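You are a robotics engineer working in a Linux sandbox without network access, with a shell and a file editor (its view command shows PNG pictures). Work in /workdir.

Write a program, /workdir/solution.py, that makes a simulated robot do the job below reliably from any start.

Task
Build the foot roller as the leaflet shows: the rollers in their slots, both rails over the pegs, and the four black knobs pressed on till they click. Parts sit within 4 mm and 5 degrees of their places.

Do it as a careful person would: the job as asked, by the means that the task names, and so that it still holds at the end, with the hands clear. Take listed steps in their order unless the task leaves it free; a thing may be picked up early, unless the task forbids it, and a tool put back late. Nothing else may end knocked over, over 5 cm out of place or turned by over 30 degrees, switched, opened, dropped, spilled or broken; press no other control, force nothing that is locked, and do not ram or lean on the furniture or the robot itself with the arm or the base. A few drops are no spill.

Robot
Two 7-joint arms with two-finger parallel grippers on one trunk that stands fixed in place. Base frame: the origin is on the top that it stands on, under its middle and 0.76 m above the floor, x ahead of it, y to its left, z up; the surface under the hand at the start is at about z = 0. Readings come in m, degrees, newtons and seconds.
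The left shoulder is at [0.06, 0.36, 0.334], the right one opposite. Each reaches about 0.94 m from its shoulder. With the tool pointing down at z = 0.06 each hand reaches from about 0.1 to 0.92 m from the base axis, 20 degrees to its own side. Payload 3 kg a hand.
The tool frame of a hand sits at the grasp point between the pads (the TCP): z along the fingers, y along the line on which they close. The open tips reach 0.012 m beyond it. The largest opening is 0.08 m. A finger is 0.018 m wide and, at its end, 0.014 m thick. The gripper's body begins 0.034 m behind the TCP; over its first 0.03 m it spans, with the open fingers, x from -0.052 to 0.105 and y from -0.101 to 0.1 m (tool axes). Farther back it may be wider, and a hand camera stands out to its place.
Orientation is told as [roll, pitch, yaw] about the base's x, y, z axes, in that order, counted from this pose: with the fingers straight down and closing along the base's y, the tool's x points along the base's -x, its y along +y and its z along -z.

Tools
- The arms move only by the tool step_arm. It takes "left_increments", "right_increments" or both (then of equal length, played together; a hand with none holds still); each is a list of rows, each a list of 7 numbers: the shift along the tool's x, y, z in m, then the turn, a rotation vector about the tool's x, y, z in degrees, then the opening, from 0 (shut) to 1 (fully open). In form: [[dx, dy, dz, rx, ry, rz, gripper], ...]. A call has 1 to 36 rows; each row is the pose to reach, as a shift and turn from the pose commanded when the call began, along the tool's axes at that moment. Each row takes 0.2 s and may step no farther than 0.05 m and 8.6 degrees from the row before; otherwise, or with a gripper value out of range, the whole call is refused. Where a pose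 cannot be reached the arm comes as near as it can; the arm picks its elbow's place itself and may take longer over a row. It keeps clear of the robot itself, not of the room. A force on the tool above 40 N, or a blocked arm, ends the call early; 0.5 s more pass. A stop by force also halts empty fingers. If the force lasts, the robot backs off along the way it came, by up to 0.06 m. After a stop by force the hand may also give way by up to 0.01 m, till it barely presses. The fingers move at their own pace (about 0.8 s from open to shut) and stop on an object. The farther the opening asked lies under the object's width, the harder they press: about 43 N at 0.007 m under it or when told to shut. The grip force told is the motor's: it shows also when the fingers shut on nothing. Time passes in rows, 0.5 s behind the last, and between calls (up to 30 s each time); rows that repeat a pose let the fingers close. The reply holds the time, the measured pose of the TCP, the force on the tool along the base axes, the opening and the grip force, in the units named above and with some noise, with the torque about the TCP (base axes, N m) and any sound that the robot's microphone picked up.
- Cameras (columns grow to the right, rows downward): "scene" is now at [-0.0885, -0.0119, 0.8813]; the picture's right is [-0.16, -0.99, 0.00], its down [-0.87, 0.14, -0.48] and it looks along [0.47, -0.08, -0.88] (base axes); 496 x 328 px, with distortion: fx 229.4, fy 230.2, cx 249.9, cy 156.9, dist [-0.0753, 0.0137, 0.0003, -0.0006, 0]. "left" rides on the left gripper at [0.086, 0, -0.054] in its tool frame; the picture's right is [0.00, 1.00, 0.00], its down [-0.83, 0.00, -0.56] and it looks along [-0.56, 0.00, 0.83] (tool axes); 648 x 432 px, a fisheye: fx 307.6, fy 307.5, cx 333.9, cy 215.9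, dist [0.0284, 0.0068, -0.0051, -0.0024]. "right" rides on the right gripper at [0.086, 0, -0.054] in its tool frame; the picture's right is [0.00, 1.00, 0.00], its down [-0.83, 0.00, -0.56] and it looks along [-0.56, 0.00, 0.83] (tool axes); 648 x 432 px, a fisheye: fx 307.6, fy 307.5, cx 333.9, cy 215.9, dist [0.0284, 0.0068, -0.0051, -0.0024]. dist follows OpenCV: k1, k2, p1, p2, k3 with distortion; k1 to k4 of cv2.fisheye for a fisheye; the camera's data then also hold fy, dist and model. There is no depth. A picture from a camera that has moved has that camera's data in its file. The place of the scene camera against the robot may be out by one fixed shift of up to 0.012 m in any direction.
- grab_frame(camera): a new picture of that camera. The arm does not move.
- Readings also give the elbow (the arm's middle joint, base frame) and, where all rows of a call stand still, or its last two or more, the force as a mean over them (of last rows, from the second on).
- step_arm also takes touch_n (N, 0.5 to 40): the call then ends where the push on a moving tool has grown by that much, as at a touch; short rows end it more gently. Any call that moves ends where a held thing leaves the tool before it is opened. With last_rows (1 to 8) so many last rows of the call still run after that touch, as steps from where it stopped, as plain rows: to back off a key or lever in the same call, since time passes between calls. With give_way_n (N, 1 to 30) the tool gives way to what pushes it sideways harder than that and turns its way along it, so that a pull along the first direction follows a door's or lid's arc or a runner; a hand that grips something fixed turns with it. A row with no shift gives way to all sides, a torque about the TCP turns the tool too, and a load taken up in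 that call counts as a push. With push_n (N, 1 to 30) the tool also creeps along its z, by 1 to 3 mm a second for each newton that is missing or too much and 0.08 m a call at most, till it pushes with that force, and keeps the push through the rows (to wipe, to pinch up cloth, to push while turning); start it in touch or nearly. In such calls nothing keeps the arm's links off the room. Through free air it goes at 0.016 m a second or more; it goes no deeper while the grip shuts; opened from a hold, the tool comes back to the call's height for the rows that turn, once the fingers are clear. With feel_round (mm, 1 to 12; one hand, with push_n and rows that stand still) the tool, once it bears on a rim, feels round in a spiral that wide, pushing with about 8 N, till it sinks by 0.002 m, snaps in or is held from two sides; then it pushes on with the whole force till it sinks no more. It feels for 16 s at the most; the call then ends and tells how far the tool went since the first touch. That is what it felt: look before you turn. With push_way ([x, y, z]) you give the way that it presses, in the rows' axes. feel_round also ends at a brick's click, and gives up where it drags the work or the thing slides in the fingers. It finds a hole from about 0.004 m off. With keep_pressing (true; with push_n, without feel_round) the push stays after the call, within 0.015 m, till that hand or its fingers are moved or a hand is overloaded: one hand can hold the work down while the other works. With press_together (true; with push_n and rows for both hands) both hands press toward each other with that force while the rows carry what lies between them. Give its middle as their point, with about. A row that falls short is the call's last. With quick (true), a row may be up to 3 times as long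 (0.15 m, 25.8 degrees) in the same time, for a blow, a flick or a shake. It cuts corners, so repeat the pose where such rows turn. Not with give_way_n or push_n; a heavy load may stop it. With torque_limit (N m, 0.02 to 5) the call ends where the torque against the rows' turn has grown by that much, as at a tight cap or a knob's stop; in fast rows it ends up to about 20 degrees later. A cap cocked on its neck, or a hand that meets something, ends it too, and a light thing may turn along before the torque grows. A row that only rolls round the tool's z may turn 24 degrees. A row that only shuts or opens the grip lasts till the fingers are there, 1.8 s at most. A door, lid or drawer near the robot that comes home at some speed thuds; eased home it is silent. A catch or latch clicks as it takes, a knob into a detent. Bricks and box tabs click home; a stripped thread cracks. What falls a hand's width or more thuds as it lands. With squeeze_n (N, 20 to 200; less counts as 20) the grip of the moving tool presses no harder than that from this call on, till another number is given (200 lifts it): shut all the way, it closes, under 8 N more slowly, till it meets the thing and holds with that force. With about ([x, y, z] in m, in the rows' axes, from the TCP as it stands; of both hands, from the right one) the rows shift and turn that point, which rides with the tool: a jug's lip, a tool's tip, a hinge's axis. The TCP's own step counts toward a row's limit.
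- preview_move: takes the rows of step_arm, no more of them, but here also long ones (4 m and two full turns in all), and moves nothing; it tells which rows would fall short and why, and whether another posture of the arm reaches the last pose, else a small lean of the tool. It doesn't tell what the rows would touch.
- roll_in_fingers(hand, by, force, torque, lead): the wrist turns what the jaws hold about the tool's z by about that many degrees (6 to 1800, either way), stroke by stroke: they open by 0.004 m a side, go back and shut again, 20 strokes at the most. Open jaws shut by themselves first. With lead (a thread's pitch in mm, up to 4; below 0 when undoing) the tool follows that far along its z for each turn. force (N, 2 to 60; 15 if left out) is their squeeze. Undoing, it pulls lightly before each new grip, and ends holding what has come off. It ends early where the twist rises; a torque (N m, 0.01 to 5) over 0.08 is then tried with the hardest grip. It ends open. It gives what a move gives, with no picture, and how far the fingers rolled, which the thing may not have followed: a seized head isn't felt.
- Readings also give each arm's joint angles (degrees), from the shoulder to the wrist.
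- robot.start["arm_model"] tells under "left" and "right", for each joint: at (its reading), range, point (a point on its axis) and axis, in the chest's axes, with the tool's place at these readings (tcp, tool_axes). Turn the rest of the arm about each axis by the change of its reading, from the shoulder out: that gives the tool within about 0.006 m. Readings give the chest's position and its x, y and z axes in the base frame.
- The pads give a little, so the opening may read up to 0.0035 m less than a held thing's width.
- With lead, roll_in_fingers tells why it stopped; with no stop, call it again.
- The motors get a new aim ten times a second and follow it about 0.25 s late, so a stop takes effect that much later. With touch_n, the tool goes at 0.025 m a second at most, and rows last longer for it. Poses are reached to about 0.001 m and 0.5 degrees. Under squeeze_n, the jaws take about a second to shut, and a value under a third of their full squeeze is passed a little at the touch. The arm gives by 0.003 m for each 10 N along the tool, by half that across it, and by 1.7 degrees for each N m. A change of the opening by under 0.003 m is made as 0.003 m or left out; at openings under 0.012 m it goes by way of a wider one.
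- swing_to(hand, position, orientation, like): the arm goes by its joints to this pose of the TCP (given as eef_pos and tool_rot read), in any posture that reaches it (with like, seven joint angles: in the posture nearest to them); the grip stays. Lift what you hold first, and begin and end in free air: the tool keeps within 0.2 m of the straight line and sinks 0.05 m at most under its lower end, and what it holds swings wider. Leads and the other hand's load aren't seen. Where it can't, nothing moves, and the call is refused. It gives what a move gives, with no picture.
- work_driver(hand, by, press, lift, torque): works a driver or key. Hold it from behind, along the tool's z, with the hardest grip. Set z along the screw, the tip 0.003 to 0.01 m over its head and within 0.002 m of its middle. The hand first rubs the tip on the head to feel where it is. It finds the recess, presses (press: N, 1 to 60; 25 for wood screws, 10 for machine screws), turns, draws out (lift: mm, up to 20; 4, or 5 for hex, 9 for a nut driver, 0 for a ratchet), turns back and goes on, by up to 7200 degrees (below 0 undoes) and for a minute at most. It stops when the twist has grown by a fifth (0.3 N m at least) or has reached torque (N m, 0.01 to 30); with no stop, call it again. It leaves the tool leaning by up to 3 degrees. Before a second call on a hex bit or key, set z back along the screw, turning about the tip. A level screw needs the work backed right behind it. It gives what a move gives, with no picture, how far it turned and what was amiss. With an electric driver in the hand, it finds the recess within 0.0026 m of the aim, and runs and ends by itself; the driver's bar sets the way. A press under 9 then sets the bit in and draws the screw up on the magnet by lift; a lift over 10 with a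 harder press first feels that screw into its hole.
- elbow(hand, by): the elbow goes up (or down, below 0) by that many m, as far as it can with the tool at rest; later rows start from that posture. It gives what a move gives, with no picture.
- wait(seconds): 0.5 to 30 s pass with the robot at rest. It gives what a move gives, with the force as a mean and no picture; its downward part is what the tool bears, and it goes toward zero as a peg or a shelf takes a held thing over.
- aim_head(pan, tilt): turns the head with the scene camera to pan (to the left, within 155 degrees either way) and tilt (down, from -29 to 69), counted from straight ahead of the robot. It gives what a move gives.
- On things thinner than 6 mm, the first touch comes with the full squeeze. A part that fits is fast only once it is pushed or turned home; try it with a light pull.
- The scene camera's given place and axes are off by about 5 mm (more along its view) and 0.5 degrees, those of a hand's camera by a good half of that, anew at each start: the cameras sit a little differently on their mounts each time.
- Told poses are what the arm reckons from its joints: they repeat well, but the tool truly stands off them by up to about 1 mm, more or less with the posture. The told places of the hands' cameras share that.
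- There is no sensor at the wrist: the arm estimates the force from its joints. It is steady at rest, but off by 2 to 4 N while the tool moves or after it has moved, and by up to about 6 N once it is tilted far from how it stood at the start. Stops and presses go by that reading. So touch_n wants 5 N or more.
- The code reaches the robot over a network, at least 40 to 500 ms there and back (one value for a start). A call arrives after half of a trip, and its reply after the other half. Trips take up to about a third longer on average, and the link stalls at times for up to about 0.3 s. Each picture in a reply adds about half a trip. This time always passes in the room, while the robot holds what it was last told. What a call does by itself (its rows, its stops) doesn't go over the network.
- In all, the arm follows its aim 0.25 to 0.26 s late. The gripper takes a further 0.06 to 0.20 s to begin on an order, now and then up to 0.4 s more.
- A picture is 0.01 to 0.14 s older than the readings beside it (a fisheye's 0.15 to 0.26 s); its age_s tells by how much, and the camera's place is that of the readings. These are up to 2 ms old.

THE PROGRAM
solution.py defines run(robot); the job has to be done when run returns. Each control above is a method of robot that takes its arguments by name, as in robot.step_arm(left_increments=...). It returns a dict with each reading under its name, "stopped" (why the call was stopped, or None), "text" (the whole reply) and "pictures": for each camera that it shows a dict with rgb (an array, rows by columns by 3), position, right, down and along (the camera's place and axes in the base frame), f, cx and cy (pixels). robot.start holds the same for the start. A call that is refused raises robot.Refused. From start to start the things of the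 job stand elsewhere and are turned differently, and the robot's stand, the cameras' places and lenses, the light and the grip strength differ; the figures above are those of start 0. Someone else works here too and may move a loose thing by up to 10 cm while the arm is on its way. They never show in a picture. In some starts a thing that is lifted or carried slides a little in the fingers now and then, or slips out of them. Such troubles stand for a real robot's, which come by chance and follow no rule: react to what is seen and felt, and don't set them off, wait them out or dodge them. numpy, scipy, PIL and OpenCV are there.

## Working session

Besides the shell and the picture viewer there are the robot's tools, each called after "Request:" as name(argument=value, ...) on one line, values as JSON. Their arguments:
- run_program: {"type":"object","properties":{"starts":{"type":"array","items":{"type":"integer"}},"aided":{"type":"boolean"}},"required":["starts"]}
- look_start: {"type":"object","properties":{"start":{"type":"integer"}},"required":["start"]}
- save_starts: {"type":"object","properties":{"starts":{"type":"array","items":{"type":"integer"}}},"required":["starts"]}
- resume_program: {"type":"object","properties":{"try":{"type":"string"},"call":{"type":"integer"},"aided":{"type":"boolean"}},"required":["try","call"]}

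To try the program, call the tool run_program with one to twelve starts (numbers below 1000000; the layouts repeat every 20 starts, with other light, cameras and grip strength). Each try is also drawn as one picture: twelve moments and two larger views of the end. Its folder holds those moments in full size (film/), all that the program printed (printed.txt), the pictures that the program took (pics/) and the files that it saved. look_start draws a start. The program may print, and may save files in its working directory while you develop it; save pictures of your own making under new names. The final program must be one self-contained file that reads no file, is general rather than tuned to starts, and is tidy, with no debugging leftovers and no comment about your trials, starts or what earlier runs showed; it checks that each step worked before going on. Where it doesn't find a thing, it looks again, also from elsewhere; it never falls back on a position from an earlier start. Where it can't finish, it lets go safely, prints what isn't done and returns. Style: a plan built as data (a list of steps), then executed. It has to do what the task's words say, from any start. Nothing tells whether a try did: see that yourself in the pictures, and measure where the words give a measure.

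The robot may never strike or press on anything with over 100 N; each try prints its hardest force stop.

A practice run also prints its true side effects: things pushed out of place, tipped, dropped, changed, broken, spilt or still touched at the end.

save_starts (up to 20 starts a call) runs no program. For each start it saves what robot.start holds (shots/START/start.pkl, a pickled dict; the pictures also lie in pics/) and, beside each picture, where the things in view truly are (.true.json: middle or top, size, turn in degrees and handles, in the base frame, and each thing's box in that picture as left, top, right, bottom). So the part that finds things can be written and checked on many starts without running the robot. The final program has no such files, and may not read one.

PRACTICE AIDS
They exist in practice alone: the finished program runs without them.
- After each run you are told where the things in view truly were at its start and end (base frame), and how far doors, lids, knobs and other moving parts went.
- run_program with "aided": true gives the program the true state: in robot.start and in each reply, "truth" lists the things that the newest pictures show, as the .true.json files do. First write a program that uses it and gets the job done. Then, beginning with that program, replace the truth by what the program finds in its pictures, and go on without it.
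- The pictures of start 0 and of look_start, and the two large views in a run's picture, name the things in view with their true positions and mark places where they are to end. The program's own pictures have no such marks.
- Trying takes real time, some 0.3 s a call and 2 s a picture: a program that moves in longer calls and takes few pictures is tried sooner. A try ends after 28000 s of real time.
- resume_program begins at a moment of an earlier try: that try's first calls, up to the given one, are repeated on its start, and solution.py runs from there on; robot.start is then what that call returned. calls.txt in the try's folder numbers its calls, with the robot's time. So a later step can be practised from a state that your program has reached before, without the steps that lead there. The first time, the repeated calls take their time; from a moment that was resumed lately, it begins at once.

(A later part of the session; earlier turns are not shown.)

```bash
cd /workdir/dev; wc -l v/*.py shim.py; cat mk.sh; cat v/a_vision.py
```

```text
  524 v/a_vision.py
  116 v/c_arm.py
  355 v/d_build.py
   65 shim.py
 1060 total
#!/bin/bash
# mk.sh dev|final
cd /workdir/dev; cat v/[a-y]_*.py > ../solution.py; [ "$1" = dev ] && cat shim.py >> ../solution.py; python -m py_compile ../solution.py && wc -l ../solution.py; awk 'length>120{print FILENAME": "FNR" long"}' v/*.py
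"""Builds the foot roller: six rollers into their slots, two rails over the pegs, four knobs pressed on.

Parts are found in the hand cameras' pictures, first by colour and then by fitting their outlines.
Lengths are in m and angles in degrees. A part's x runs along it and its z points up when it is fitted.
"""
from collections import Counter, deque
from contextlib import suppress
from dataclasses import dataclass
from functools import cached_property
from itertools import product

import cv2
import numpy as np
from scipy.spatial.transform import Rotation

MM = 0.001
SIGNS = (-1, 1)
X_AXIS, Z_AXIS = (1, 0, 0), (0, 0, 1)

# The frame, with x along it and z = 0 on the table.
HALF_LENGTH, WALL_INSIDE, WALL_OUTSIDE, WALL_TOP = 0.138, 0.063, 0.081, 0.044
SLOT_PITCH, AXLE_HEIGHT = 0.044, 0.038
PEG_X, PEG_Y = 0.088, 0.072
RAIL_HALF, RAIL_HEIGHT, HOLE_RADIUS = (HALF_LENGTH, 9 * MM, 5 * MM), 0.049, 4.6 * MM
KNOB_HEIGHT = 0.0645

# Materials: mean and spread of (log red/blue, log magenta/green, log brightness) against the table's.
MATERIALS = {
    'table': ((0.01, 0.0, -0.1), (0.04, 0.02, 0.4)),
    'grey': ((-0.175, 0.055, 0.0), (0.05, 0.025, 0.35)),
    'wood': ((0.115, -0.005, -0.05), (0.04, 0.02, 0.35)),
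    'shaded wood': ((0.25, -0.02, -0.65), (0.09, 0.03, 0.45)),
    'red wood': ((0.125, 0.09, -0.5), (0.065, 0.03, 0.4)),
    'dark wood': ((0.0, 0.105, -1.15), (0.07, 0.035, 0.4)),
    'black': ((-0.185, 0.065, -1.35), (0.055, 0.04, 0.4)),
    'red': ((0.33, 0.48, -0.55), (0.14, 0.13, 0.5)),
    'green': ((-0.3, -0.68, -0.6), (0.15, 0.2, 0.5)),
}


# ---------------------------------------------------------------- geometry

def turn(x=0.0, y=0.0, z=0.0):
    """The rotation with this rotation vector."""
    return Rotation.from_rotvec([x, y, z], degrees=True).as_matrix()


def wrap(angle, period=360):
    return (angle + period / 2) % period - period / 2


def unit(vectors):
    return vectors / (np.linalg.norm(vectors, axis=-1, keepdims=True) + 1e-12)


class Pose:
    """A rigid placement: its origin `at` and its `axes` as columns."""

    def __init__(self, at=(0, 0, 0), axes=np.eye(3)):
        self.at, self.axes = np.array(at, float), np.array(axes, float)

    def __matmul__(self, other):
        return Pose(self.out(other.at), self.axes @ other.axes)

    def inverse(self):
        return Pose(-self.at @ self.axes, self.axes.T)

    def out(self, points):
        return np.asarray(points) @ self.axes.T + self.at

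    def into(self, points):
        return (np.asarray(points) - self.at) @ self.axes

    def nudged(self, x=0.0, y=0.0, z=0.0, roll=0.0, pitch=0.0, yaw=0.0):
        """Shifted and turned along its own axes."""
        return self @ Pose((x, y, z), turn(roll, pitch, yaw))

    def shifted(self, x=0.0, y=0.0, z=0.0):
        return Pose(self.at + [x, y, z], self.axes)

    def at_height(self, z):
        return self.shifted(z=z - self.at[2])

    def distance(self, other):
        return np.linalg.norm(self.at - other.at)

    def angle(self, other):
        return np.degrees(Rotation.from_matrix(self.axes.T @ other.axes).magnitude())

    @property
    def heading(self):
        return np.degrees(np.arctan2(-self.axes[0, 1], self.axes[1, 1]))


def level(x, y, z, heading):
    return Pose([x, y, z], turn(z=heading))


def on_table(pose):
    return level(*pose.at[:2], 0, pose.heading)


def box(centre, half):
    return np.array([np.subtract(centre, half), np.add(centre, half)])


def hidden(points, eye, boxes):
    """Which points have one of the boxes between them and the eye."""
    boxes = np.reshape(boxes, (-1, 2, 3))
    start = points[..., None, :]
    way = eye - start + 1e-12
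    a, b = (boxes[:, 0] - start) / way, (boxes[:, 1] - start) / way
    enter, leave = np.minimum(a, b).max(-1), np.maximum(a, b).min(-1)
    return ((enter < leave) & (leave > 0) & (enter < 1)).any(-1)


# ---------------------------------------------------------------- outlines
# An outline is a function of the eye's place that gives rows of (point, tangent, outward direction).

def along(start, end, outward=(0, 0, 1), spacing=3 * MM):
    start, way = np.array(start, float), np.subtract(end, start)
    count = max(1, round(np.linalg.norm(way) / spacing))
    return [(start + way * (k + 0.5) / count, unit(way), outward) for k in range(count)]


def revolved(profile, axis, centre=(0, 0, 0), spacing=2 * MM):
    """The outline of a turned body with these (place along the axis, radius) points."""
    profile, axis = np.array(profile, float) * MM, np.array(axis, float)
    normals = unit(np.diff(profile, axis=0))[:, ::-1] * [-1, 1]

    def outline(eye):
        eye_along = (eye - centre) @ axis
        front = eye - centre - eye_along * axis
        eye_off, front = np.linalg.norm(front) + 1e-9, unit(front)
        side, rows = np.cross(axis, front), []
        for a, b, (n_along, n_out) in zip(profile, profile[1:], normals):
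            cosine = (a[1] + n_along * (a[0] - eye_along) / (n_out + 1e-9)) / eye_off
            for sign in SIGNS if abs(cosine) < 1 else ():
                out = cosine * front + sign * np.sqrt(1 - cosine ** 2) * side
                rows += along(centre + a[0] * axis + a[1] * out, centre + b[0] * axis + b[1] * out, out, spacing)
        for (place, radius), n0, n1 in zip(profile[1:], normals, normals[1:]):
            if n0[0] * n1[1] > n0[1] * n1[0]:
                continue
            for angle in np.linspace(0, 2 * np.pi, int(2 * np.pi * radius / spacing) + 8, endpoint=False):
                to_eye = [eye_along - place, eye_off * np.cos(angle) - radius]
                if (n0 @ to_eye) * (n1 @ to_eye) < 0:
                    out = np.cos(angle) * front + np.sin(angle) * side
                    rows.append((centre + place * axis + radius * out, np.cross(axis, out),
                                 (n0 + n1) @ [axis, out]))
        return rows
    return outline


def clear_of(profile, outline):
    """What is left of an outline where a body with this profile, turned about x, is neither before nor behind it."""
    places, radii = np.transpose(profile) * MM

    def remainder(eye):
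        rows = np.reshape(outline(eye), (-1, 3, 3))
        sight = unit(eye - rows[:, 0])
        across = unit(np.cross(sight, rows[:, 1]))
        beside = rows[:, 0] + 0.7 * MM * across * np.sign((across * rows[:, 2]).sum(-1, keepdims=True))
        x, y, z = (beside + sight * np.arange(-0.05, 0.05, MM)[:, None, None]).T
        return rows[(np.hypot(y, z) >= np.interp(x, places, radii, 0, 0)).all(1)]
    return remainder


def block(half, centre=(0, 0, 0)):
    """The outline of a square block."""
    def outline(eye):
        rows = []
        for k, s, t in product(range(3), SIGNS, SIGNS):
            way, a, b = np.roll(np.eye(3), -k, 0) * [[1], [s], [t]]
            middle = centre + (a + b) * half
            if ((eye - middle) @ a) * ((eye - middle) @ b) < 0:
                rows += along(middle - way * half * 0.95, middle + way * half * 0.95, a + b, 4 * MM)
        return rows
    return outline


def rail_holes(eye):
    rows = []
    for end, angle in product(SIGNS, np.linspace(0, 2 * np.pi, 24, endpoint=False)):
        out = np.array([np.cos(angle), np.sin(angle), 0])
        rows.append(([end * PEG_X, 0, 5 * MM] + HOLE_RADIUS * out, np.cross([0, 0, 1], out), -out))
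    return rows


def wall_top(side):
    """The edges round the top of one wall, between the slots."""
    slots = (np.arange(6) - 2.5) * SLOT_PITCH

    def outline(eye):
        rows = []
        for a, b in zip([-HALF_LENGTH, *(slots + 6 * MM)], [*(slots - 6 * MM), HALF_LENGTH]):
            for y in (WALL_INSIDE, WALL_OUTSIDE):
                rows += along([a + 2 * MM, side * y, WALL_TOP], [b - 2 * MM, side * y, WALL_TOP], spacing=4 * MM)
        for end in SIGNS:
            edges = [(end * HALF_LENGTH, WALL_TOP)]
            for x in slots:
                chamfer_hidden = end * (eye[0] - x) > 0.7 * (eye[2] - WALL_TOP)
                edges.append((x + end * 6 * MM, WALL_TOP) if chamfer_hidden else (x + end * 4.5 * MM, 0.0425))
            for x, z in edges:
                rows += along([x, side * 0.065, z], [x, side * 0.078, z])
        return rows
    return outline


def frame_body(eye):
    """The upright corners of the walls and the ends of the floor."""
    rows = []
    for end in SIGNS:
        rows += along([end * 0.132, -0.06, 0.0105], [end * 0.132, 0.06, 0.0105], spacing=6 * MM)
        for side, (y, facing) in product(SIGNS, ((WALL_INSIDE, -1), (WALL_OUTSIDE, 1))):
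            if (end * eye[0] > HALF_LENGTH) != (facing * (side * eye[1] - y) > 0):
                rows += along([end * HALF_LENGTH, side * y, 0.013], [end * HALF_LENGTH, side * y, 0.04])
    return rows


def finger_pads(opening):
    """The outer and lower edges of the pads, in the tool's axes."""
    def outline(eye):
        rows = []
        for side in SIGNS:
            outer = side * (opening / 2 + 9.3 * MM)
            rows += along([9 * MM, outer, -5 * MM], [9 * MM, outer, 7 * MM], (0, side, 0), MM / 2)
            rows += along([9 * MM, outer - side * MM, 8.9 * MM], [9 * MM, outer - side * 8 * MM, 8.9 * MM],
                          spacing=MM / 3)
        return rows
    return outline


def placed(outline, pose):
    def moved(eye):
        rows = np.reshape(outline(pose.into(eye)), (-1, 3, 3)) @ pose.axes.T
        return rows + np.outer([1, 0, 0], pose.at)
    return moved


def joined(*outlines):
    return lambda eye: [row for outline in outlines for row in outline(eye)]


# ---------------------------------------------------------------- the things

@dataclass(frozen=True)
class Shape:
    """What a thing looks like: `pieces` are (outline, its materials, if known); `solids` hide what is behind them."""
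    pieces: tuple
    solids: tuple = ()


@dataclass(frozen=True, eq=False)
class Kind:
    """A kind of part and how it is handled."""
    name: str
    shape: Shape
    half: tuple             # half its body's length, width and height
    stored: float           # the height of its middle in the tray
    hand: str               # the arm that takes it where both can
    heading: float          # the hand's best heading for taking it
    grip_height: float      # how far over its middle the pads hold it
    opening: float          # the opening that clears it and spares its neighbours
    lead_in: float          # how far over its seat it first meets the frame
    look_aside: float = 0   # how far outwards it is held while the frame is looked at
    forces: tuple = (8, 15)  # the pushes with which it is seated, one after the other
    clicks: bool = False

    @property
    def material(self):
        return self.shape.pieces[0][1][0]

    @property
    def body(self):
        return Shape(self.shape.pieces[:1])

    @property
    def is_round(self):
        return self.half[0] == self.half[1]

    def solid(self, pose, margin):
        return box(pose.at, abs(pose.axes) @ self.half + margin)


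def roller(name, profile, *materials):
    tips = joined(revolved([(-79, 0), (-79, 3), (-78.3, 3.7), (-76, 3.7)], X_AXIS, spacing=MM / 2),
                  revolved([(76, 3.7), (78.3, 3.7), (79, 3), (79, 0)], X_AXIS, spacing=MM / 2))
    body = revolved([(-60, 0), *profile, (60, 0)], X_AXIS, spacing=1.5 * MM)
    shape = Shape(((clear_of(profile, body), materials), (clear_of(profile, tips), ['grey'])))
    return Kind(name, shape, half=(0.06, 0.014, 0.014), stored=0.021, hand='right', heading=90,
                grip_height=5.5 * MM, opening=0.035, lead_in=0.01)


BEADED = roller('beaded roller', [(x, np.sqrt(14 ** 2 - wrap(x, 24) ** 2)) for x in range(-60, 61, 3)], 'red')
KNOBBLY = roller('knobbly roller', [(-60, 11.5), (-54, 13), (54, 13), (60, 11.5)], 'green')
RIBBED = roller('ribbed roller', [(x, 11 if x % 10 else 14) for x in range(-60, 61, 5)],
                'dark wood', 'red wood', 'black')
RAIL_WOODS = ['red wood', 'dark wood']
RAIL = Kind('rail', Shape(((block(RAIL_HALF), RAIL_WOODS), (rail_holes, RAIL_WOODS))),
            half=RAIL_HALF, stored=0.021, hand='left', heading=0,
            grip_height=7.5 * MM, opening=0.034, lead_in=0.023, look_aside=0.03)
KNOB_PROFILE = [(-10.1, 0), (-10.1, 8.5), (4.8, 9.5), (7.4, 8.7), (9.3, 6.8), (10.1, 4.2), (10.1, 0)]
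KNOB = Kind('knob', Shape(((revolved(KNOB_PROFILE, Z_AXIS, spacing=MM), ['black']),)),
            half=(9.5 * MM, 9.5 * MM, 0.0103), stored=0.0143, hand='left', heading=-90,
            grip_height=7.5 * MM, opening=0.036, lead_in=0.013, forces=(8, 20, 30), clicks=True)

# The outlines of fitted parts that have next to no play, and so tell where the frame is.
LANDMARKS = {KNOBBLY: revolved([(-52, 13), (52, 13)], X_AXIS, spacing=4 * MM), RAIL: block(RAIL_HALF),
             KNOB: revolved(KNOB_PROFILE, Z_AXIS, spacing=MM)}


def frame_shape(fitted):
    """What the frame looks like once the parts of these steps are on it."""
    def taken(x, y, kind):
        return any(step.kind is kind and np.allclose(step.seat.at[:2], (x, y)) for step in fitted)

    pieces, pegs = [(frame_body, None)], []
    solids = [step.kind.solid(step.seat, -0.25 * step.kind.half[2]) for step in fitted]
    for step in fitted:
        if step.kind in LANDMARKS:
            pieces.append((placed(LANDMARKS[step.kind], step.seat), step.kind.shape.pieces[0][1]))
    for side in SIGNS:
        y = side * PEG_Y
        rail_on = taken(0, y, RAIL)
        pieces += [] if rail_on else [(wall_top(side), None)]
        solids.append(box((0, y, 0.02), (HALF_LENGTH - MM, 8 * MM, 0.0215)))
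        pegs += [revolved([(55 if rail_on else 45, 4), (63, 4), (67, 2.5), (67, 0)], Z_AXIS, (x, y, 0), MM)
                 for x in (-PEG_X, PEG_X) if not taken(x, y, KNOB)]
    return Shape((*pieces, (joined(*pegs), None)), tuple(solids))


# ---------------------------------------------------------------- pictures

def colour_features(rgb):
    red, green, blue = np.moveaxis(np.log(rgb + 4), -1, 0)
    return np.stack([(red - blue) / 2, (red + blue) / 2 - green, np.log(rgb.mean(-1) + 4)], -1)


class View:
    """A hand camera's picture, with the tool's pose, the camera's mount on it and what the fingers hide."""

    def __init__(self, picture, tool, mount, opening, table_colour=None):
        self.lens, self.tool, self.mount, self.opening = picture, tool, mount, opening
        self.image = cv2.GaussianBlur(picture['rgb'].astype(np.float32), (0, 0), 0.6)
        self.hand = [box((0, 0, -0.113), (0.03, 0.11, 0.079))]
        for side in SIGNS:
            self.hand += [box((0, side * (opening / 2 + 7 * MM), -0.015), (0.01, 8 * MM, 0.025)),
                          box((0, side * (opening / 2 + 0.02), -0.023), (0.012, 0.012, 0.017))]
        self.table_colour = self.measure_table() if table_colour is None else table_colour

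    def project(self, points, mount=None):
        q = (self.tool @ (mount or self.mount)).into(points)
        lens = self.lens
        radius = np.hypot(q[..., 0], q[..., 1]) + 1e-12
        angle = np.arctan2(radius, q[..., 2])
        scale = angle * np.polyval([*lens['dist'][3::-1], 1], angle ** 2) / radius
        return q[..., :2] * scale[..., None] * [lens['f'], lens['fy']] + [lens['cx'], lens['cy']]

    def in_line(self, pose, height):
        """The pose slid along the line of sight to this height."""
        eye = (self.tool @ self.mount).at
        return Pose(eye + (pose.at - eye) * (eye[2] - height) / (eye[2] - pose.at[2]), pose.axes)

    def in_picture(self, pixels):
        size = np.array(self.image.shape[1::-1])
        in_circle = np.linalg.norm(pixels - [self.lens['cx'], self.lens['cy']], axis=-1) < 1.05 * self.lens['f']
        return in_circle & ((pixels > 3) & (pixels < size - 4)).all(-1)

    def sees(self, points, load=()):
        """Which points are in the picture and hidden neither by the hand nor by the boxes of its load."""
        covered = hidden(self.tool.into(points), self.mount.at, [*self.hand, *load])
        return self.in_picture(self.project(points)) & ~covered

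    @staticmethod
    def sample(image, pixels):
        pixels = pixels.astype(np.float32)
        return cv2.remap(image, pixels[..., 0], pixels[..., 1], cv2.INTER_LINEAR, borderMode=cv2.BORDER_REPLICATE)

    def measure_table(self):
        """The commonest tan colour on the table top; it sets the white balance and the brightness."""
        points = top_grid(0.0, 5 * MM)
        features = colour_features(self.sample(self.image, self.project(points)))[self.sees(points)]
        middle = np.array([0.19, -0.055, 0.0])
        for radius in (0.1, 0.07, 0.05, 0.035, 0.03, 0.03, 0.03):
            apart = np.linalg.norm((features - middle)[:, :2], axis=1)
            middle = np.median(features[apart <= max(radius, np.percentile(apart, 5))], 0)
        return middle

    @cached_property
    def shares(self):
        """For each material, how likely each pixel shows it."""
        features = colour_features(cv2.GaussianBlur(self.image, (0, 0), 0.6)) - self.table_colour
        likely = {name: (1 + (((features - mean) / spread) ** 2).sum(-1) / 6) ** -4.5
                  for name, (mean, spread) in MATERIALS.items()}
        total = sum(likely.values()) + 0.003
        return {name: (value / total).astype(np.float32) for name, value in likely.items()}

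    def share(self, materials):
        return sum(self.shares[name] for name in materials)

    def edges(self, pixels, normals, reach, materials):
        """How far along its normal each pixel's edge lies, and how clear that edge is (0 to 1)."""
        steps = np.arange(-reach - 3, reach + 3.1, 0.5)
        lines = pixels[:, None] + steps[:, None] * normals[:, None]
        lines = [lines + s * normals[:, None, ::-1] * [1, -1] for s in (-1.5, -0.5, 0.5, 1.5)]
        colours = np.mean([self.sample(self.image, line) for line in lines], 0)
        before, after = colours[:, 3:-7], colours[:, 7:-3]
        jump = np.linalg.norm(after - before, axis=-1)
        contrast = jump / ((after + before).mean(-1) + 30)
        worth = np.minimum(contrast, 0.12 + 0.2 * contrast)
        if materials:
            share = self.sample(self.share(materials), np.vstack(lines)).reshape(4, len(pixels), -1).mean(0)
            worth = worth * np.clip(0.1 + 2 * (share[:, :-10] - share[:, 10:]), 0, 1)
        left, middle, right = jump[:, :-2], jump[:, 1:-1], jump[:, 2:]
        worth = worth[:, 1:-1] * ((middle >= left) & (middle > right))
        offsets = steps[6:-6] + np.clip(0.25 * (right - left) / (2 * middle - left - right + 1e-9), -0.25, 0.25)
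        best = np.arange(len(pixels)), np.argmax(worth * np.exp(-0.5 * (offsets / reach) ** 2), 1)
        return offsets[best], np.clip((worth[best] - 0.015) / 0.06, 0, 1)


def top_grid(height, cell):
    """Points over the part of the table that the arms work on."""
    x, y = np.meshgrid(np.arange(0.08, 0.7, cell), np.arange(-0.55, 0.42, cell))
    return np.stack([x, y, np.full_like(x, height)], -1)


# ---------------------------------------------------------------- fitting

def trace(view, shape, pose, mount, load):
    """The visible outline: for each piece its points, their pixels, their outward normals and its materials."""
    eye, traced = pose.into((view.tool @ mount).at), []
    for outline, materials in shape.pieces:
        points, tangents, outward = np.moveaxis(np.array(outline(eye), float).reshape(-1, 3, 3), 1, 0)
        tangents = tangents * np.sign((np.cross(tangents, points - eye) * outward).sum(-1, keepdims=True) + 1e-15)
        pixels = view.project(pose.out(points), mount)
        ahead = view.project(pose.out(points + tangents * MM), mount) - pixels
        keep = ~hidden(points, eye, shape.solids) & (np.linalg.norm(ahead, axis=-1) > 0.15)
        keep &= view.in_picture(pixels) if load is None else view.sees(pose.out(points), load)
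        traced.append((points[keep], pixels[keep], unit(ahead[keep, ::-1] * [1, -1]), materials))
    return traced


def adjust(scene, leeway, reaches):
    """Finds the unknowns for which the outlines of `scene(unknowns)` lie on the edges in the pictures.

    A scene is a list of (view, shape, pose, mount, load); `leeway` is how far each unknown may stray.
    Also gives, for each entry of the scene, how well it matches (0 to 1).
    """
    leeway = np.array(leeway, float)
    x = np.zeros(len(leeway))
    for reach in reaches:
        entries, probes = scene(x * leeway), [scene((x + 0.01 * row) * leeway) for row in np.eye(len(x))]
        found, owners = [], []
        for k, (view, shape, pose, mount, load) in enumerate(entries):
            for points, pixels, normals, materials in trace(view, shape, pose, mount, load):
                if len(points) >= 6:
                    moved = [view.project(probe[k][2].out(points), probe[k][3]) - pixels for probe in probes]
                    found.append(((np.array(moved) * normals).sum(-1).T / 0.01,
                                  *view.edges(pixels, normals, reach, materials)))
                    owners.append(k)
        if not found:
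            return x * leeway, [0.0]
        slopes, offsets, clear = (np.concatenate(column) for column in zip(*found))
        step = np.zeros(len(x))
        for scale in (reach, reach / 2, reach / 3, reach / 3):
            weighted = slopes.T * clear / (1 + ((offsets - slopes @ step) / scale) ** 2) / reach
            step = np.linalg.solve(weighted @ slopes + np.eye(len(x)), weighted @ offsets - x)
        x += step
    on_edges = [np.mean((clear > 0.2) & (abs(offsets - slopes @ step) < 0.6 * reach))
                for slopes, offsets, clear in found]
    pieces = [max(owners.count(k), min(2, len(entry[1].pieces))) for k, entry in enumerate(entries)]
    return x * leeway, np.bincount(owners, on_edges, len(entries)) / pieces


def fit(views, shape, guesses, leeway, reaches, load=()):
    """The pose near one of the guesses that matches the pictures best, and how well it does (0 to 1).

    The first guess is the likeliest: another one has to match clearly better.
    """
    results = []
    for guess in guesses:
        change, matched = adjust(lambda x: [(view, shape, guess.nudged(*x), view.mount, load) for view in views],
                                 leeway, reaches)
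        results.append((guess.nudged(*change), np.mean(matched)))
    return max(results, key=lambda result: result[1] + 0.05 * (result is results[0]), default=(None, 0.0))


def fit_mount(views, shape, pose, mount):
    """Fits a thing on the table and the camera's mount together; the finger pads help once they are in reach.

    Gives the thing's pose, the mount and the worst match.
    """
    pads = Shape(((finger_pads(views[0].opening), None),))
    for pad_views, upward, turned, reaches in (([], MM / 100, 0.02, (20, 20, 20, 14, 14, 14, 10, 6, 4)),
                                               (views, MM / 2, 0.4, (8, 6, 4, 3, 2, 2))):
        def scene(x):
            return ([(view, shape, pose.nudged(*x[:6]), mount.nudged(*x[6:]), ()) for view in views]
                    + [(view, pads, view.tool, mount.nudged(*x[6:]), None) for view in pad_views])
        leeway = 0.01, 0.01, upward, turned / 2, turned / 2, 2, *[5 * MM] * 3, *[turned] * 3
        change, matched = adjust(scene, leeway, reaches)
        pose, mount = pose.nudged(*change[:6]), mount.nudged(*change[6:])
    return pose, mount, min(matched)


def search(view, materials, half, height, count, cell=3 * MM):
    """Level poses at which a patch of these materials and this half size stands out, the likeliest first."""
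    points = top_grid(height, cell)
    share = view.sample(view.share(materials), view.project(points)) * view.sees(points)
    reach = int((np.hypot(*half) + 0.03) / cell)
    offsets = np.moveaxis(np.mgrid[-reach:reach + 1, -reach:reach + 1][::-1], 0, -1) * cell
    headings = [0] if half[0] == half[1] else np.arange(-90, 90, np.degrees(6 * MM / half[0]))
    kernels, poses = [], []
    for heading in headings:
        beyond = (abs(offsets @ turn(z=heading)[:2, :2]) - half).max(-1)
        inside, around = beyond < -2 * MM, (beyond > 5 * MM) & (beyond < 0.016)
        kernels.append(inside / inside.sum() - around / around.sum())
    for _ in range(count):
        scores = np.array([cv2.filter2D(share, -1, kernel, borderType=cv2.BORDER_CONSTANT) for kernel in kernels])
        if scores.max() < 0.25:
            break
        turned, row, column = np.unravel_index(scores.argmax(), scores.shape)
        poses.append(level(*points[row, column], headings[turned]))
        share[(abs(poses[-1].into(points)[..., :2]) < np.add(half, 6 * MM)).all(-1)] = 0
    return poses
```

```bash
cd /workdir/dev; cat v/c_arm.py
```

```text
# ---------------------------------------------------------------- the arms

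class Trouble(Exception):
    """Something did not go as it should."""


DOWN = Pose(axes=turn(y=180))
FULL_OPENING = 0.08
CARRY_HEIGHT = 0.135
GIVE = 0.3 * MM  # how far the arm yields for each newton
MIDDLE = level(0.33, -0.06, 0.25, 0) @ DOWN


class Arm:
    """One arm with its gripper and its camera."""

    def __init__(self, robot, name, readings):
        self.robot, self.name, self.readings = robot, name, readings
        self.side = 1 if name == 'left' else -1
        self.shoulder = np.array([0.06, self.side * 0.36])
        self.asked_opening = FULL_OPENING
        picture = robot.start['pictures'][name]
        axes = Rotation.from_matrix(np.transpose([picture[axis] for axis in ('right', 'down', 'along')]))
        self.mount = self.pose.inverse() @ Pose(picture['position'], axes.as_matrix())
        self.table_colour = None

    @property
    def pose(self):
        turned = Rotation.from_euler('xyz', self.readings[f'{self.name}_tool_rot'], degrees=True)
        return Pose(self.readings[f'{self.name}_eef_pos'], turned.as_matrix()) @ DOWN

    @property
    def opening(self):
        return self.readings[f'{self.name}_opening']

    @property
    def holds_something(self):
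        return self.asked_opening == 0 and self.opening > 6 * MM

    def is_at_ease(self, pose):
        return 0.29 < np.linalg.norm(pose.at[:2] - self.shoulder) < 0.78

    def wrist_heading(self, pose):
        """The pose's heading, unwrapped into the range that the wrist has at that place."""
        x, y = pose.at[:2] - self.shoulder
        middle = np.degrees(np.arctan2(y, x)) - 45 * self.side
        return middle + wrap(pose.heading - middle)

    def path(self, start, goal, stride, swing=8):
        first, last = self.wrist_heading(start), self.wrist_heading(goal)
        unturned = turn(z=-first) @ start.axes
        tilt = Rotation.from_matrix(unturned.T @ turn(z=-last) @ goal.axes).as_rotvec(degrees=True)
        count = 1 + int(max(start.distance(goal) / stride, (abs(last - first) + np.linalg.norm(tilt)) / swing))
        return [Pose(start.at + t * (goal.at - start.at),
                     turn(z=first + t * (last - first)) @ unturned @ turn(*(t * tilt)))
                for t in np.arange(1, count + 1) / count]

    def increments(self, poses):
        moves = [self.pose.inverse() @ pose for pose in poses]
        rows = [[*move.at.tolist(), *Rotation.from_matrix(move.axes).as_rotvec(degrees=True).tolist(),
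                 float(self.asked_opening / FULL_OPENING)] for move in moves]
        return {f'{self.name}_increments': rows}

    def play(self, poses, **limits):
        reply = self.robot.step_arm(**self.increments(poses), **limits)
        self.readings.update(reply)
        return reply

    def move(self, goal, stride=0.045, **limits):
        """Goes towards the goal, as far as it gets, and gives the last reply."""
        for _ in range(4):
            poses = self.path(self.pose, goal, stride)
            reply = self.play([*poses, goal][:20], **limits)
            if reply['stopped'] or len(poses) < 20:
                break
        return reply

    def go(self, goal, stride=0.045, **limits):
        """Goes to the goal and makes sure that it got there."""
        stopped = self.move(goal, stride, **limits)['stopped']
        if not stopped and self.pose.distance(goal) > 2.5 * MM:
            stopped = self.move(goal, stride, **limits)['stopped']
        if stopped or self.pose.distance(goal) > 3 * MM or self.pose.angle(goal) > 2:
            raise Trouble(f'the {self.name} hand did not get to its goal: {stopped or "out of reach"}')

    def rise(self):
        if self.pose.at[2] < CARRY_HEIGHT - 0.01:
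            self.go(self.pose.at_height(CARRY_HEIGHT), 0.02)

    def travel(self, goal):
        """Goes up, across and down to the goal."""
        self.rise()
        if goal.at[2] < CARRY_HEIGHT:
            self.go(goal.at_height(CARRY_HEIGHT))
        self.go(goal, 0.045 if goal.at[2] >= CARRY_HEIGHT else 0.02)

    def reaches(self, goal):
        poses = [*self.path(self.pose, goal.at_height(CARRY_HEIGHT), 0.2, 45), goal]
        return not any('fall short' in key for key in self.robot.preview_move(**self.increments(poses)))

    def set_opening(self, opening):
        self.asked_opening = opening
        self.play([self.pose] * 4)

    def park(self):
        self.move(self.pose.at_height(max(self.pose.at[2], 0.38)))
        self.move(level(0.45, self.side * 0.42, 0.55, 0) @ DOWN)
        self.readings.update(self.robot.elbow(hand=self.name, by=0.2))

    def look(self):
        picture = self.robot.grab_frame(camera=self.name)['pictures'][self.name]
        view = View(picture, self.pose, self.mount, self.opening, self.table_colour)
        self.table_colour = view.table_colour
        return view
```

```bash
cd /workdir/dev; cat v/d_build.py
```

```text
# ---------------------------------------------------------------- the job

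# Places from which the hand camera sees the table: x, y, z and heading.
LOOKOUTS = [(0.23, -0.08, 0.33, 0), (0.36, -0.08, 0.33, 180), (0.25, 0.08, 0.3, 0), (0.27, -0.24, 0.3, 0)]
ATTEMPTS = 4
CROSS = np.array([(0, 0), (1, 0), (-1, 0), (0, 1), (0, -1)])
COARSE, FINE = (14, 10, 6, 4, 3), (10, 6, 4, 3, 2)


@dataclass(frozen=True, eq=False)
class Calibrate:
    """A step of the plan: learn how one hand's camera sits on its mount."""
    hand: str

    def __str__(self):
        return f'calibrating the {self.hand} camera'

    def do(self, builder):
        builder.calibrate(builder.arms[self.hand])


@dataclass(frozen=True, eq=False)
class Place:
    """A step of the plan: bring a part to its seat, given in the frame's axes."""
    kind: Kind
    seat: Pose

    def __str__(self):
        return f'the {self.kind.name} at {self.seat.at[0] / MM:+.0f}, {self.seat.at[1] / MM:+.0f} mm on the frame'

    def do(self, builder):
        builder.place(self)


@dataclass(frozen=True, eq=False)
class Inspect:
    """A step of the plan: see that all that was fitted so far is in its place."""
    what: str

    def __str__(self):
        return f'inspecting {self.what}'

    def do(self, builder):
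        builder.inspect(builder.fitted)


@dataclass
class Load:
    """A part in the hand: its `grip` is its pose in the tool's axes, its `origin` where it lay."""
    kind: Kind
    grip: Pose
    origin: Pose


class Builder:
    """Carries out the steps and keeps track of the frame and the parts."""

    def __init__(self, robot, plan):
        readings = dict(robot.start)
        self.robot, self.plan = robot, plan
        self.places = [step for step in plan if isinstance(step, Place)]
        self.arms = {name: Arm(robot, name, readings) for name in ('left', 'right')}
        self.arm = self.frame = self.load = None
        self.done, self.tried, self.sighted = [], [], {}
        self.lookouts = deque(LOOKOUTS)

    @property
    def fitted(self):
        return [step for step in self.places if step in self.done]

    def use(self, arm):
        """Makes this arm the working one, with the other parked."""
        if arm is not self.arm:
            for other in [self.arm] if self.arm else self.arms.values():
                other.park()
            self.arm = arm
            arm.move(MIDDLE.at_height(0.36))

    # ---- seeing

    def look_round(self):
        """Gives a pair of pictures from each lookout from which the frame is found."""
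        self.arm.rise()
        found = False
        for lookout in self.lookouts:
            views = []
            for shift in (0, 0.045):
                self.arm.move((level(*lookout) @ DOWN).shifted(shift, shift))
                views.append(self.arm.look())
            if self.spot_frame(views):
                found = True
                yield views
        if not found:
            raise Trouble('the frame is nowhere to be seen')

    def fit_frame(self, views, guesses, leeway, reaches):
        """Takes the frame's pose from these pictures; tells whether it was found near one of the guesses."""
        load = [self.load.kind.solid(self.load.grip, 2 * MM)] if self.load else []
        pose, matched = fit(views, frame_shape(self.fitted), guesses, leeway, reaches, load)
        if matched > 0.57:
            self.frame = pose
        return matched > 0.57

    def spot_frame(self, views):
        """Searches the whole table for the frame."""
        materials = {'wood', 'shaded wood', *(step.kind.material for step in self.fitted)}
        spots = search(views[0], materials, (HALF_LENGTH, WALL_OUTSIDE), 0.03, 2)
        guesses = [spot.at_height(0).nudged(x) for spot in spots for x in (0, -0.018, 0.018)]
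        return self.fit_frame(views, guesses, (0.015, 0.015, 2 * MM, 0.2, 0.2, 3), COARSE)

    def find_frame(self):
        return next(self.look_round())

    def track_frame(self, view):
        """Searches a close picture for the frame, round where it was last seen."""
        guesses = [on_table(self.frame).nudged(x, y) for x, y in 6 * MM * CROSS]
        return self.fit_frame([view], guesses, (5 * MM, 5 * MM, MM, 0.3, 0.3, 2), (16, *FINE))

    def spot_parts(self, step, views):
        """The parts for this step that these pictures show, but for those that sit in other seats."""
        kind = step.kind
        seats = [self.frame @ other.seat for other in self.places if other.kind is kind and other is not step]
        found = []
        for spot in search(views[0], [kind.material], np.maximum(kind.half[:2], 0.011), kind.stored, 7):
            pose, matched = fit(views, kind.body, [spot], self.leeway(kind, 0.01, 0.01, 4), COARSE)
            if matched > 0.55 and all(views[0].in_line(pose, seat.at[2]).distance(seat) > 0.01 for seat in seats):
                height = pose.at[2] if self.is_on_frame(pose) else min(pose.at[2], kind.stored)
                found.append((views[0].in_line(pose, height), matched))
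        return [pose for pose, matched in found if matched > 0.7 * max(matched for _, matched in found)]

    def find_parts(self, step):
        """The parts for this step: those tried least first, then any on the frame, then the nearest."""
        for views in self.look_round():
            if parts := self.spot_parts(step, views):
                return sorted(parts, key=lambda part: (sum(part.distance(other) < 0.02 for other in self.tried),
                                                       not self.is_on_frame(part), part.at[0]))
        raise Trouble(f'no loose {step.kind.name} is to be seen')

    def is_on_frame(self, pose):
        return all(abs(self.frame.into(pose.at)[:2]) < (HALF_LENGTH, WALL_OUTSIDE))

    @staticmethod
    def leeway(kind, sideways, upward, turned):
        turned = 0.01 if kind.is_round else turned
        return sideways, sideways, upward, 0.01, turned / 4, turned

    def sharpen(self, kind, views, guesses, upward):
        """The exact pose of a loose part, from close by."""
        pose, matched = fit(views, kind.shape, guesses, self.leeway(kind, 4 * MM, upward, 2), COARSE)
        if matched < 0.42:
            raise Trouble(f'the {kind.name} is not where it was')
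        return pose

    def measure_grip(self, view):
        """Finds how the part lies in the fingers now."""
        if not self.arm.holds_something:
            raise Trouble(f'the {self.load.kind.name} has slipped out')
        kind, expected = self.load.kind, view.tool @ self.load.grip
        if kind.is_round:
            guesses, leeway = [expected], (2 * MM, 0.3 * MM, 0.5 * MM, 0.01, 0.01, 0.01)
        else:
            guesses = [expected.nudged(x * MM) for x in (0, -5, 5, -10, 10)]
            leeway = 3 * MM, 0.3 * MM, MM, 0.01, 1, 0.3
        pose, matched = fit([view], kind.shape, guesses, leeway, (16, 10, 6, 4, 3))
        if matched < 0.33:
            raise Trouble(f'the {kind.name} lies askew in the fingers')
        self.load.grip = view.tool.inverse() @ pose

    def calibrate(self, arm):
        """Fits the camera's mount to pictures of the frame from three sides and of the finger pads."""
        self.use(arm)
        views = self.find_frame()
        for x, y, z, heading in ((-0.02, 0, 0.17, 0), (0, 0.02, 0.14, 90), (0.02, 0, 0.17, 170)):
            arm.go(self.frame @ level(x, -arm.side * y, z, -arm.side * heading) @ DOWN)
            views.append(arm.look())
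        shape = frame_shape(self.fitted)
        fits = [fit_mount(views, shape, on_table(self.frame), arm.mount.nudged(*shift))
                for shift in 5 * MM * np.vstack([np.zeros(3), np.eye(3), -np.eye(3)])]
        frame, mount, matched = max(fits, key=lambda result: result[2])
        if matched < 0.6:
            raise Trouble('the pictures of the frame disagree')
        self.frame, arm.mount = frame, mount

    # ---- handling

    def choose_grip(self, step, part):
        """Takes an arm that reaches both the part and its seat; gives the part's pose, the grip and the seat."""
        kind = step.kind
        turns, leans = (range(0, 360, 15), (0, 8, 14)) if kind.is_round else ((0, 180), (0,))
        parts = sorted((part.nudged(yaw=yaw) for yaw in turns), key=lambda p: abs(wrap(p.heading - kind.heading)))
        grips = [(Pose((0, 0, kind.grip_height)) @ DOWN).nudged(pitch=-lean).inverse() for lean in leans]
        for arm in sorted(self.arms.values(), key=lambda arm: (not arm.is_at_ease(part), arm.name != kind.hand)):
            self.use(arm)
            arm.rise()
            for pose, grip in product(parts[:7], grips):
                if arm.reaches(pose @ grip.inverse()):
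                    for seat in (step.seat, step.seat.nudged(yaw=180)):
                        if arm.reaches(self.frame @ seat @ grip.inverse()):
                            return pose, grip, seat
        raise Trouble(f'the {kind.name} is out of reach')

    def grasp(self, kind, part, grip):
        """Looks at the part twice on the way down and closes the fingers on it."""
        arm = self.arm
        arm.asked_opening = kind.opening
        arm.travel((part @ grip.inverse()).at_height(CARRY_HEIGHT))
        far = arm.look()
        part = self.sharpen(kind, [far], [part.nudged(x * MM) for x in (0, -6, 6)], MM)
        arm.go((part @ grip.inverse()).shifted(z=0.035), 0.02)
        part = self.sharpen(kind, [far, arm.look()], [part], 3 * MM)
        arm.go((part @ grip.inverse()).shifted(z=0.02), 0.01)
        arm.move(part @ grip.inverse(), 4 * MM, touch_n=10)
        if arm.pose.distance(part @ grip.inverse()) > 3 * MM:
            raise Trouble(f'the fingers met something on their way to the {kind.name}')
        arm.set_opening(0)
        if abs(arm.opening - 2 * kind.half[1]) > 5 * MM:
            arm.set_opening(kind.opening)
            raise Trouble(f'the fingers missed the {kind.name}')
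        self.load = Load(kind, Pose(arm.pose.into(part.at) * (1, 0, 1), grip.axes), part)

    def hold_over(self, seat, height, aside=0.0):
        """The tool's pose that holds the load so far over the seat and outwards from it."""
        return self.frame @ seat.shifted(y=aside * np.sign(seat.at[1]), z=height) @ self.load.grip.inverse()

    def line_up(self, seat):
        """Holds the load near its seat and looks at both, until the frame is where it was last seen."""
        arm, kind = self.arm, self.load.kind
        for _ in range(ATTEMPTS):
            arm.travel(self.hold_over(seat, kind.lead_in + 0.025, kind.look_aside))
            view, expected = arm.look(), self.frame @ seat
            self.measure_grip(view)
            if not self.track_frame(view):
                self.find_frame()
            elif (self.frame @ seat).distance(expected) < 4 * MM:
                return
        raise Trouble('the frame does not stay in sight')

    def offset_from(self, seat):
        """Where the load is, counted from its seat."""
        return self.frame.into((self.arm.pose @ self.load.grip).at) - seat.at

    def push(self, seat):
        """Lowers the load, pushing harder where it sticks or has to click, and tells whether it is home."""
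        arm, kind = self.arm, self.load.kind
        for force in kind.forces:
            goal = arm.pose.shifted(z=-self.offset_from(seat)[2] - 5 * MM - force * GIVE)
            reply = arm.move(goal, 1.5 * MM if force > kind.forces[0] else 2 * MM, touch_n=force)
            rests_on_seat = reply['stopped'] and abs(self.offset_from(seat)[2]) < 2.5 * MM
            if not arm.holds_something:
                raise Trouble(f'the {kind.name} has slipped out')
            if 'snap' in reply['text'] if kind.clicks else rests_on_seat:
                return True
        self.measure_grip(arm.look())
        return kind.clicks and abs(self.offset_from(seat)[2]) < 2.5 * MM

    def insert(self, seat):
        """Brings the load home, feeling round the seat if it does not go in at once."""
        if np.linalg.norm(self.offset_from(seat)) < 3 * MM and self.push(seat):
            return
        for x, y in 1.5 * MM * CROSS:
            self.line_up(seat)
            for height in (8 * MM, 3 * MM):
                self.arm.go(self.hold_over(seat.shifted(x, y), self.load.kind.lead_in + height), 0.01)
            if self.push(seat):
                return
        raise Trouble(f'the {self.load.kind.name} does not go into its seat')

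    def let_go(self):
        self.arm.set_opening(self.load.kind.opening)
        self.load = None

    def is_seated(self, step, views):
        seat = self.frame @ step.seat
        pose, matched = fit(views, step.kind.body, [seat], self.leeway(step.kind, 3 * MM, MM / 2, 2), FINE)
        return matched > 0.3 and pose.distance(seat) < 3.5 * MM and pose.angle(seat) < 3

    def place(self, step):
        kind = step.kind
        if not self.sighted.get(kind):
            self.sighted[kind] = self.find_parts(step)
        self.tried.append(self.sighted[kind].pop(0))
        part, grip, seat = self.choose_grip(step, self.tried[-1])
        self.grasp(kind, part, grip)
        self.insert(seat)
        self.let_go()
        self.done.append(step)
        self.arm.rise()
        if not kind.clicks:
            view = self.arm.look()
            if not (self.track_frame(view) and self.is_seated(step, [view])):
                self.inspect([step])

    def inspect(self, steps):
        """Takes back any of these steps whose part is not seen in its seat from any lookout."""
        for views in self.look_round():
            steps = [step for step in steps if not self.is_seated(step, views)]
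            if not steps:
                return
        self.done = [step for step in self.done if step not in steps]
        raise Trouble(f'{steps[0]} does not sit right')

    def recover(self):
        """Puts back what the hand still holds and forgets where the loose parts were."""
        arm = self.arm
        self.sighted.clear()
        if self.load and arm.holds_something:
            rest = self.load.origin @ self.load.grip.inverse()
            with suppress(Trouble, self.robot.Refused):
                arm.travel(rest.shifted(z=0.02))
            arm.move(arm.pose.at_height(rest.at[2] - 0.01), 3 * MM, touch_n=8)
        if self.load:
            self.let_go()
        with suppress(Trouble):
            arm.rise()

    @property
    def undone(self):
        return [step for step in self.plan if step not in self.done]

    def carry_out(self):
        """Keeps doing the first step that is not done, till none is left or one has failed too often."""
        attempts = Counter()
        while self.undone and attempts[self.undone[0]] < ATTEMPTS:
            step = self.undone[0]
            self.lookouts = deque(LOOKOUTS)
            self.lookouts.rotate(-max(0, attempts[step] - 1))
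            attempts[step] += 1
            try:
                step.do(self)
                if step not in self.done:
                    self.done.append(step)
            except (Trouble, self.robot.Refused) as trouble:
                print(f'{step}: {trouble}')
                self.recover()


def make_plan():
    plan = [Calibrate('left'), Calibrate('right')]
    for kind, slot in ((BEADED, 0.5), (KNOBBLY, 1.5), (RIBBED, 2.5)):
        plan += [Place(kind, level(end * slot * SLOT_PITCH, 0, AXLE_HEIGHT, 90)) for end in SIGNS]
    plan += [Inspect('the rollers')]
    plan += [Place(RAIL, level(0, side * PEG_Y, RAIL_HEIGHT, 0)) for side in SIGNS]
    plan += [Place(KNOB, level(end * PEG_X, side * PEG_Y, KNOB_HEIGHT, 90 - 90 * end))
             for end in SIGNS for side in SIGNS]
    return plan + [Inspect('the foot roller')]


def run(robot):
    builder = Builder(robot, make_plan())
    builder.carry_out()
    builder.arm.park()
    for step in builder.undone:
        print(f'not done: {step}')
```

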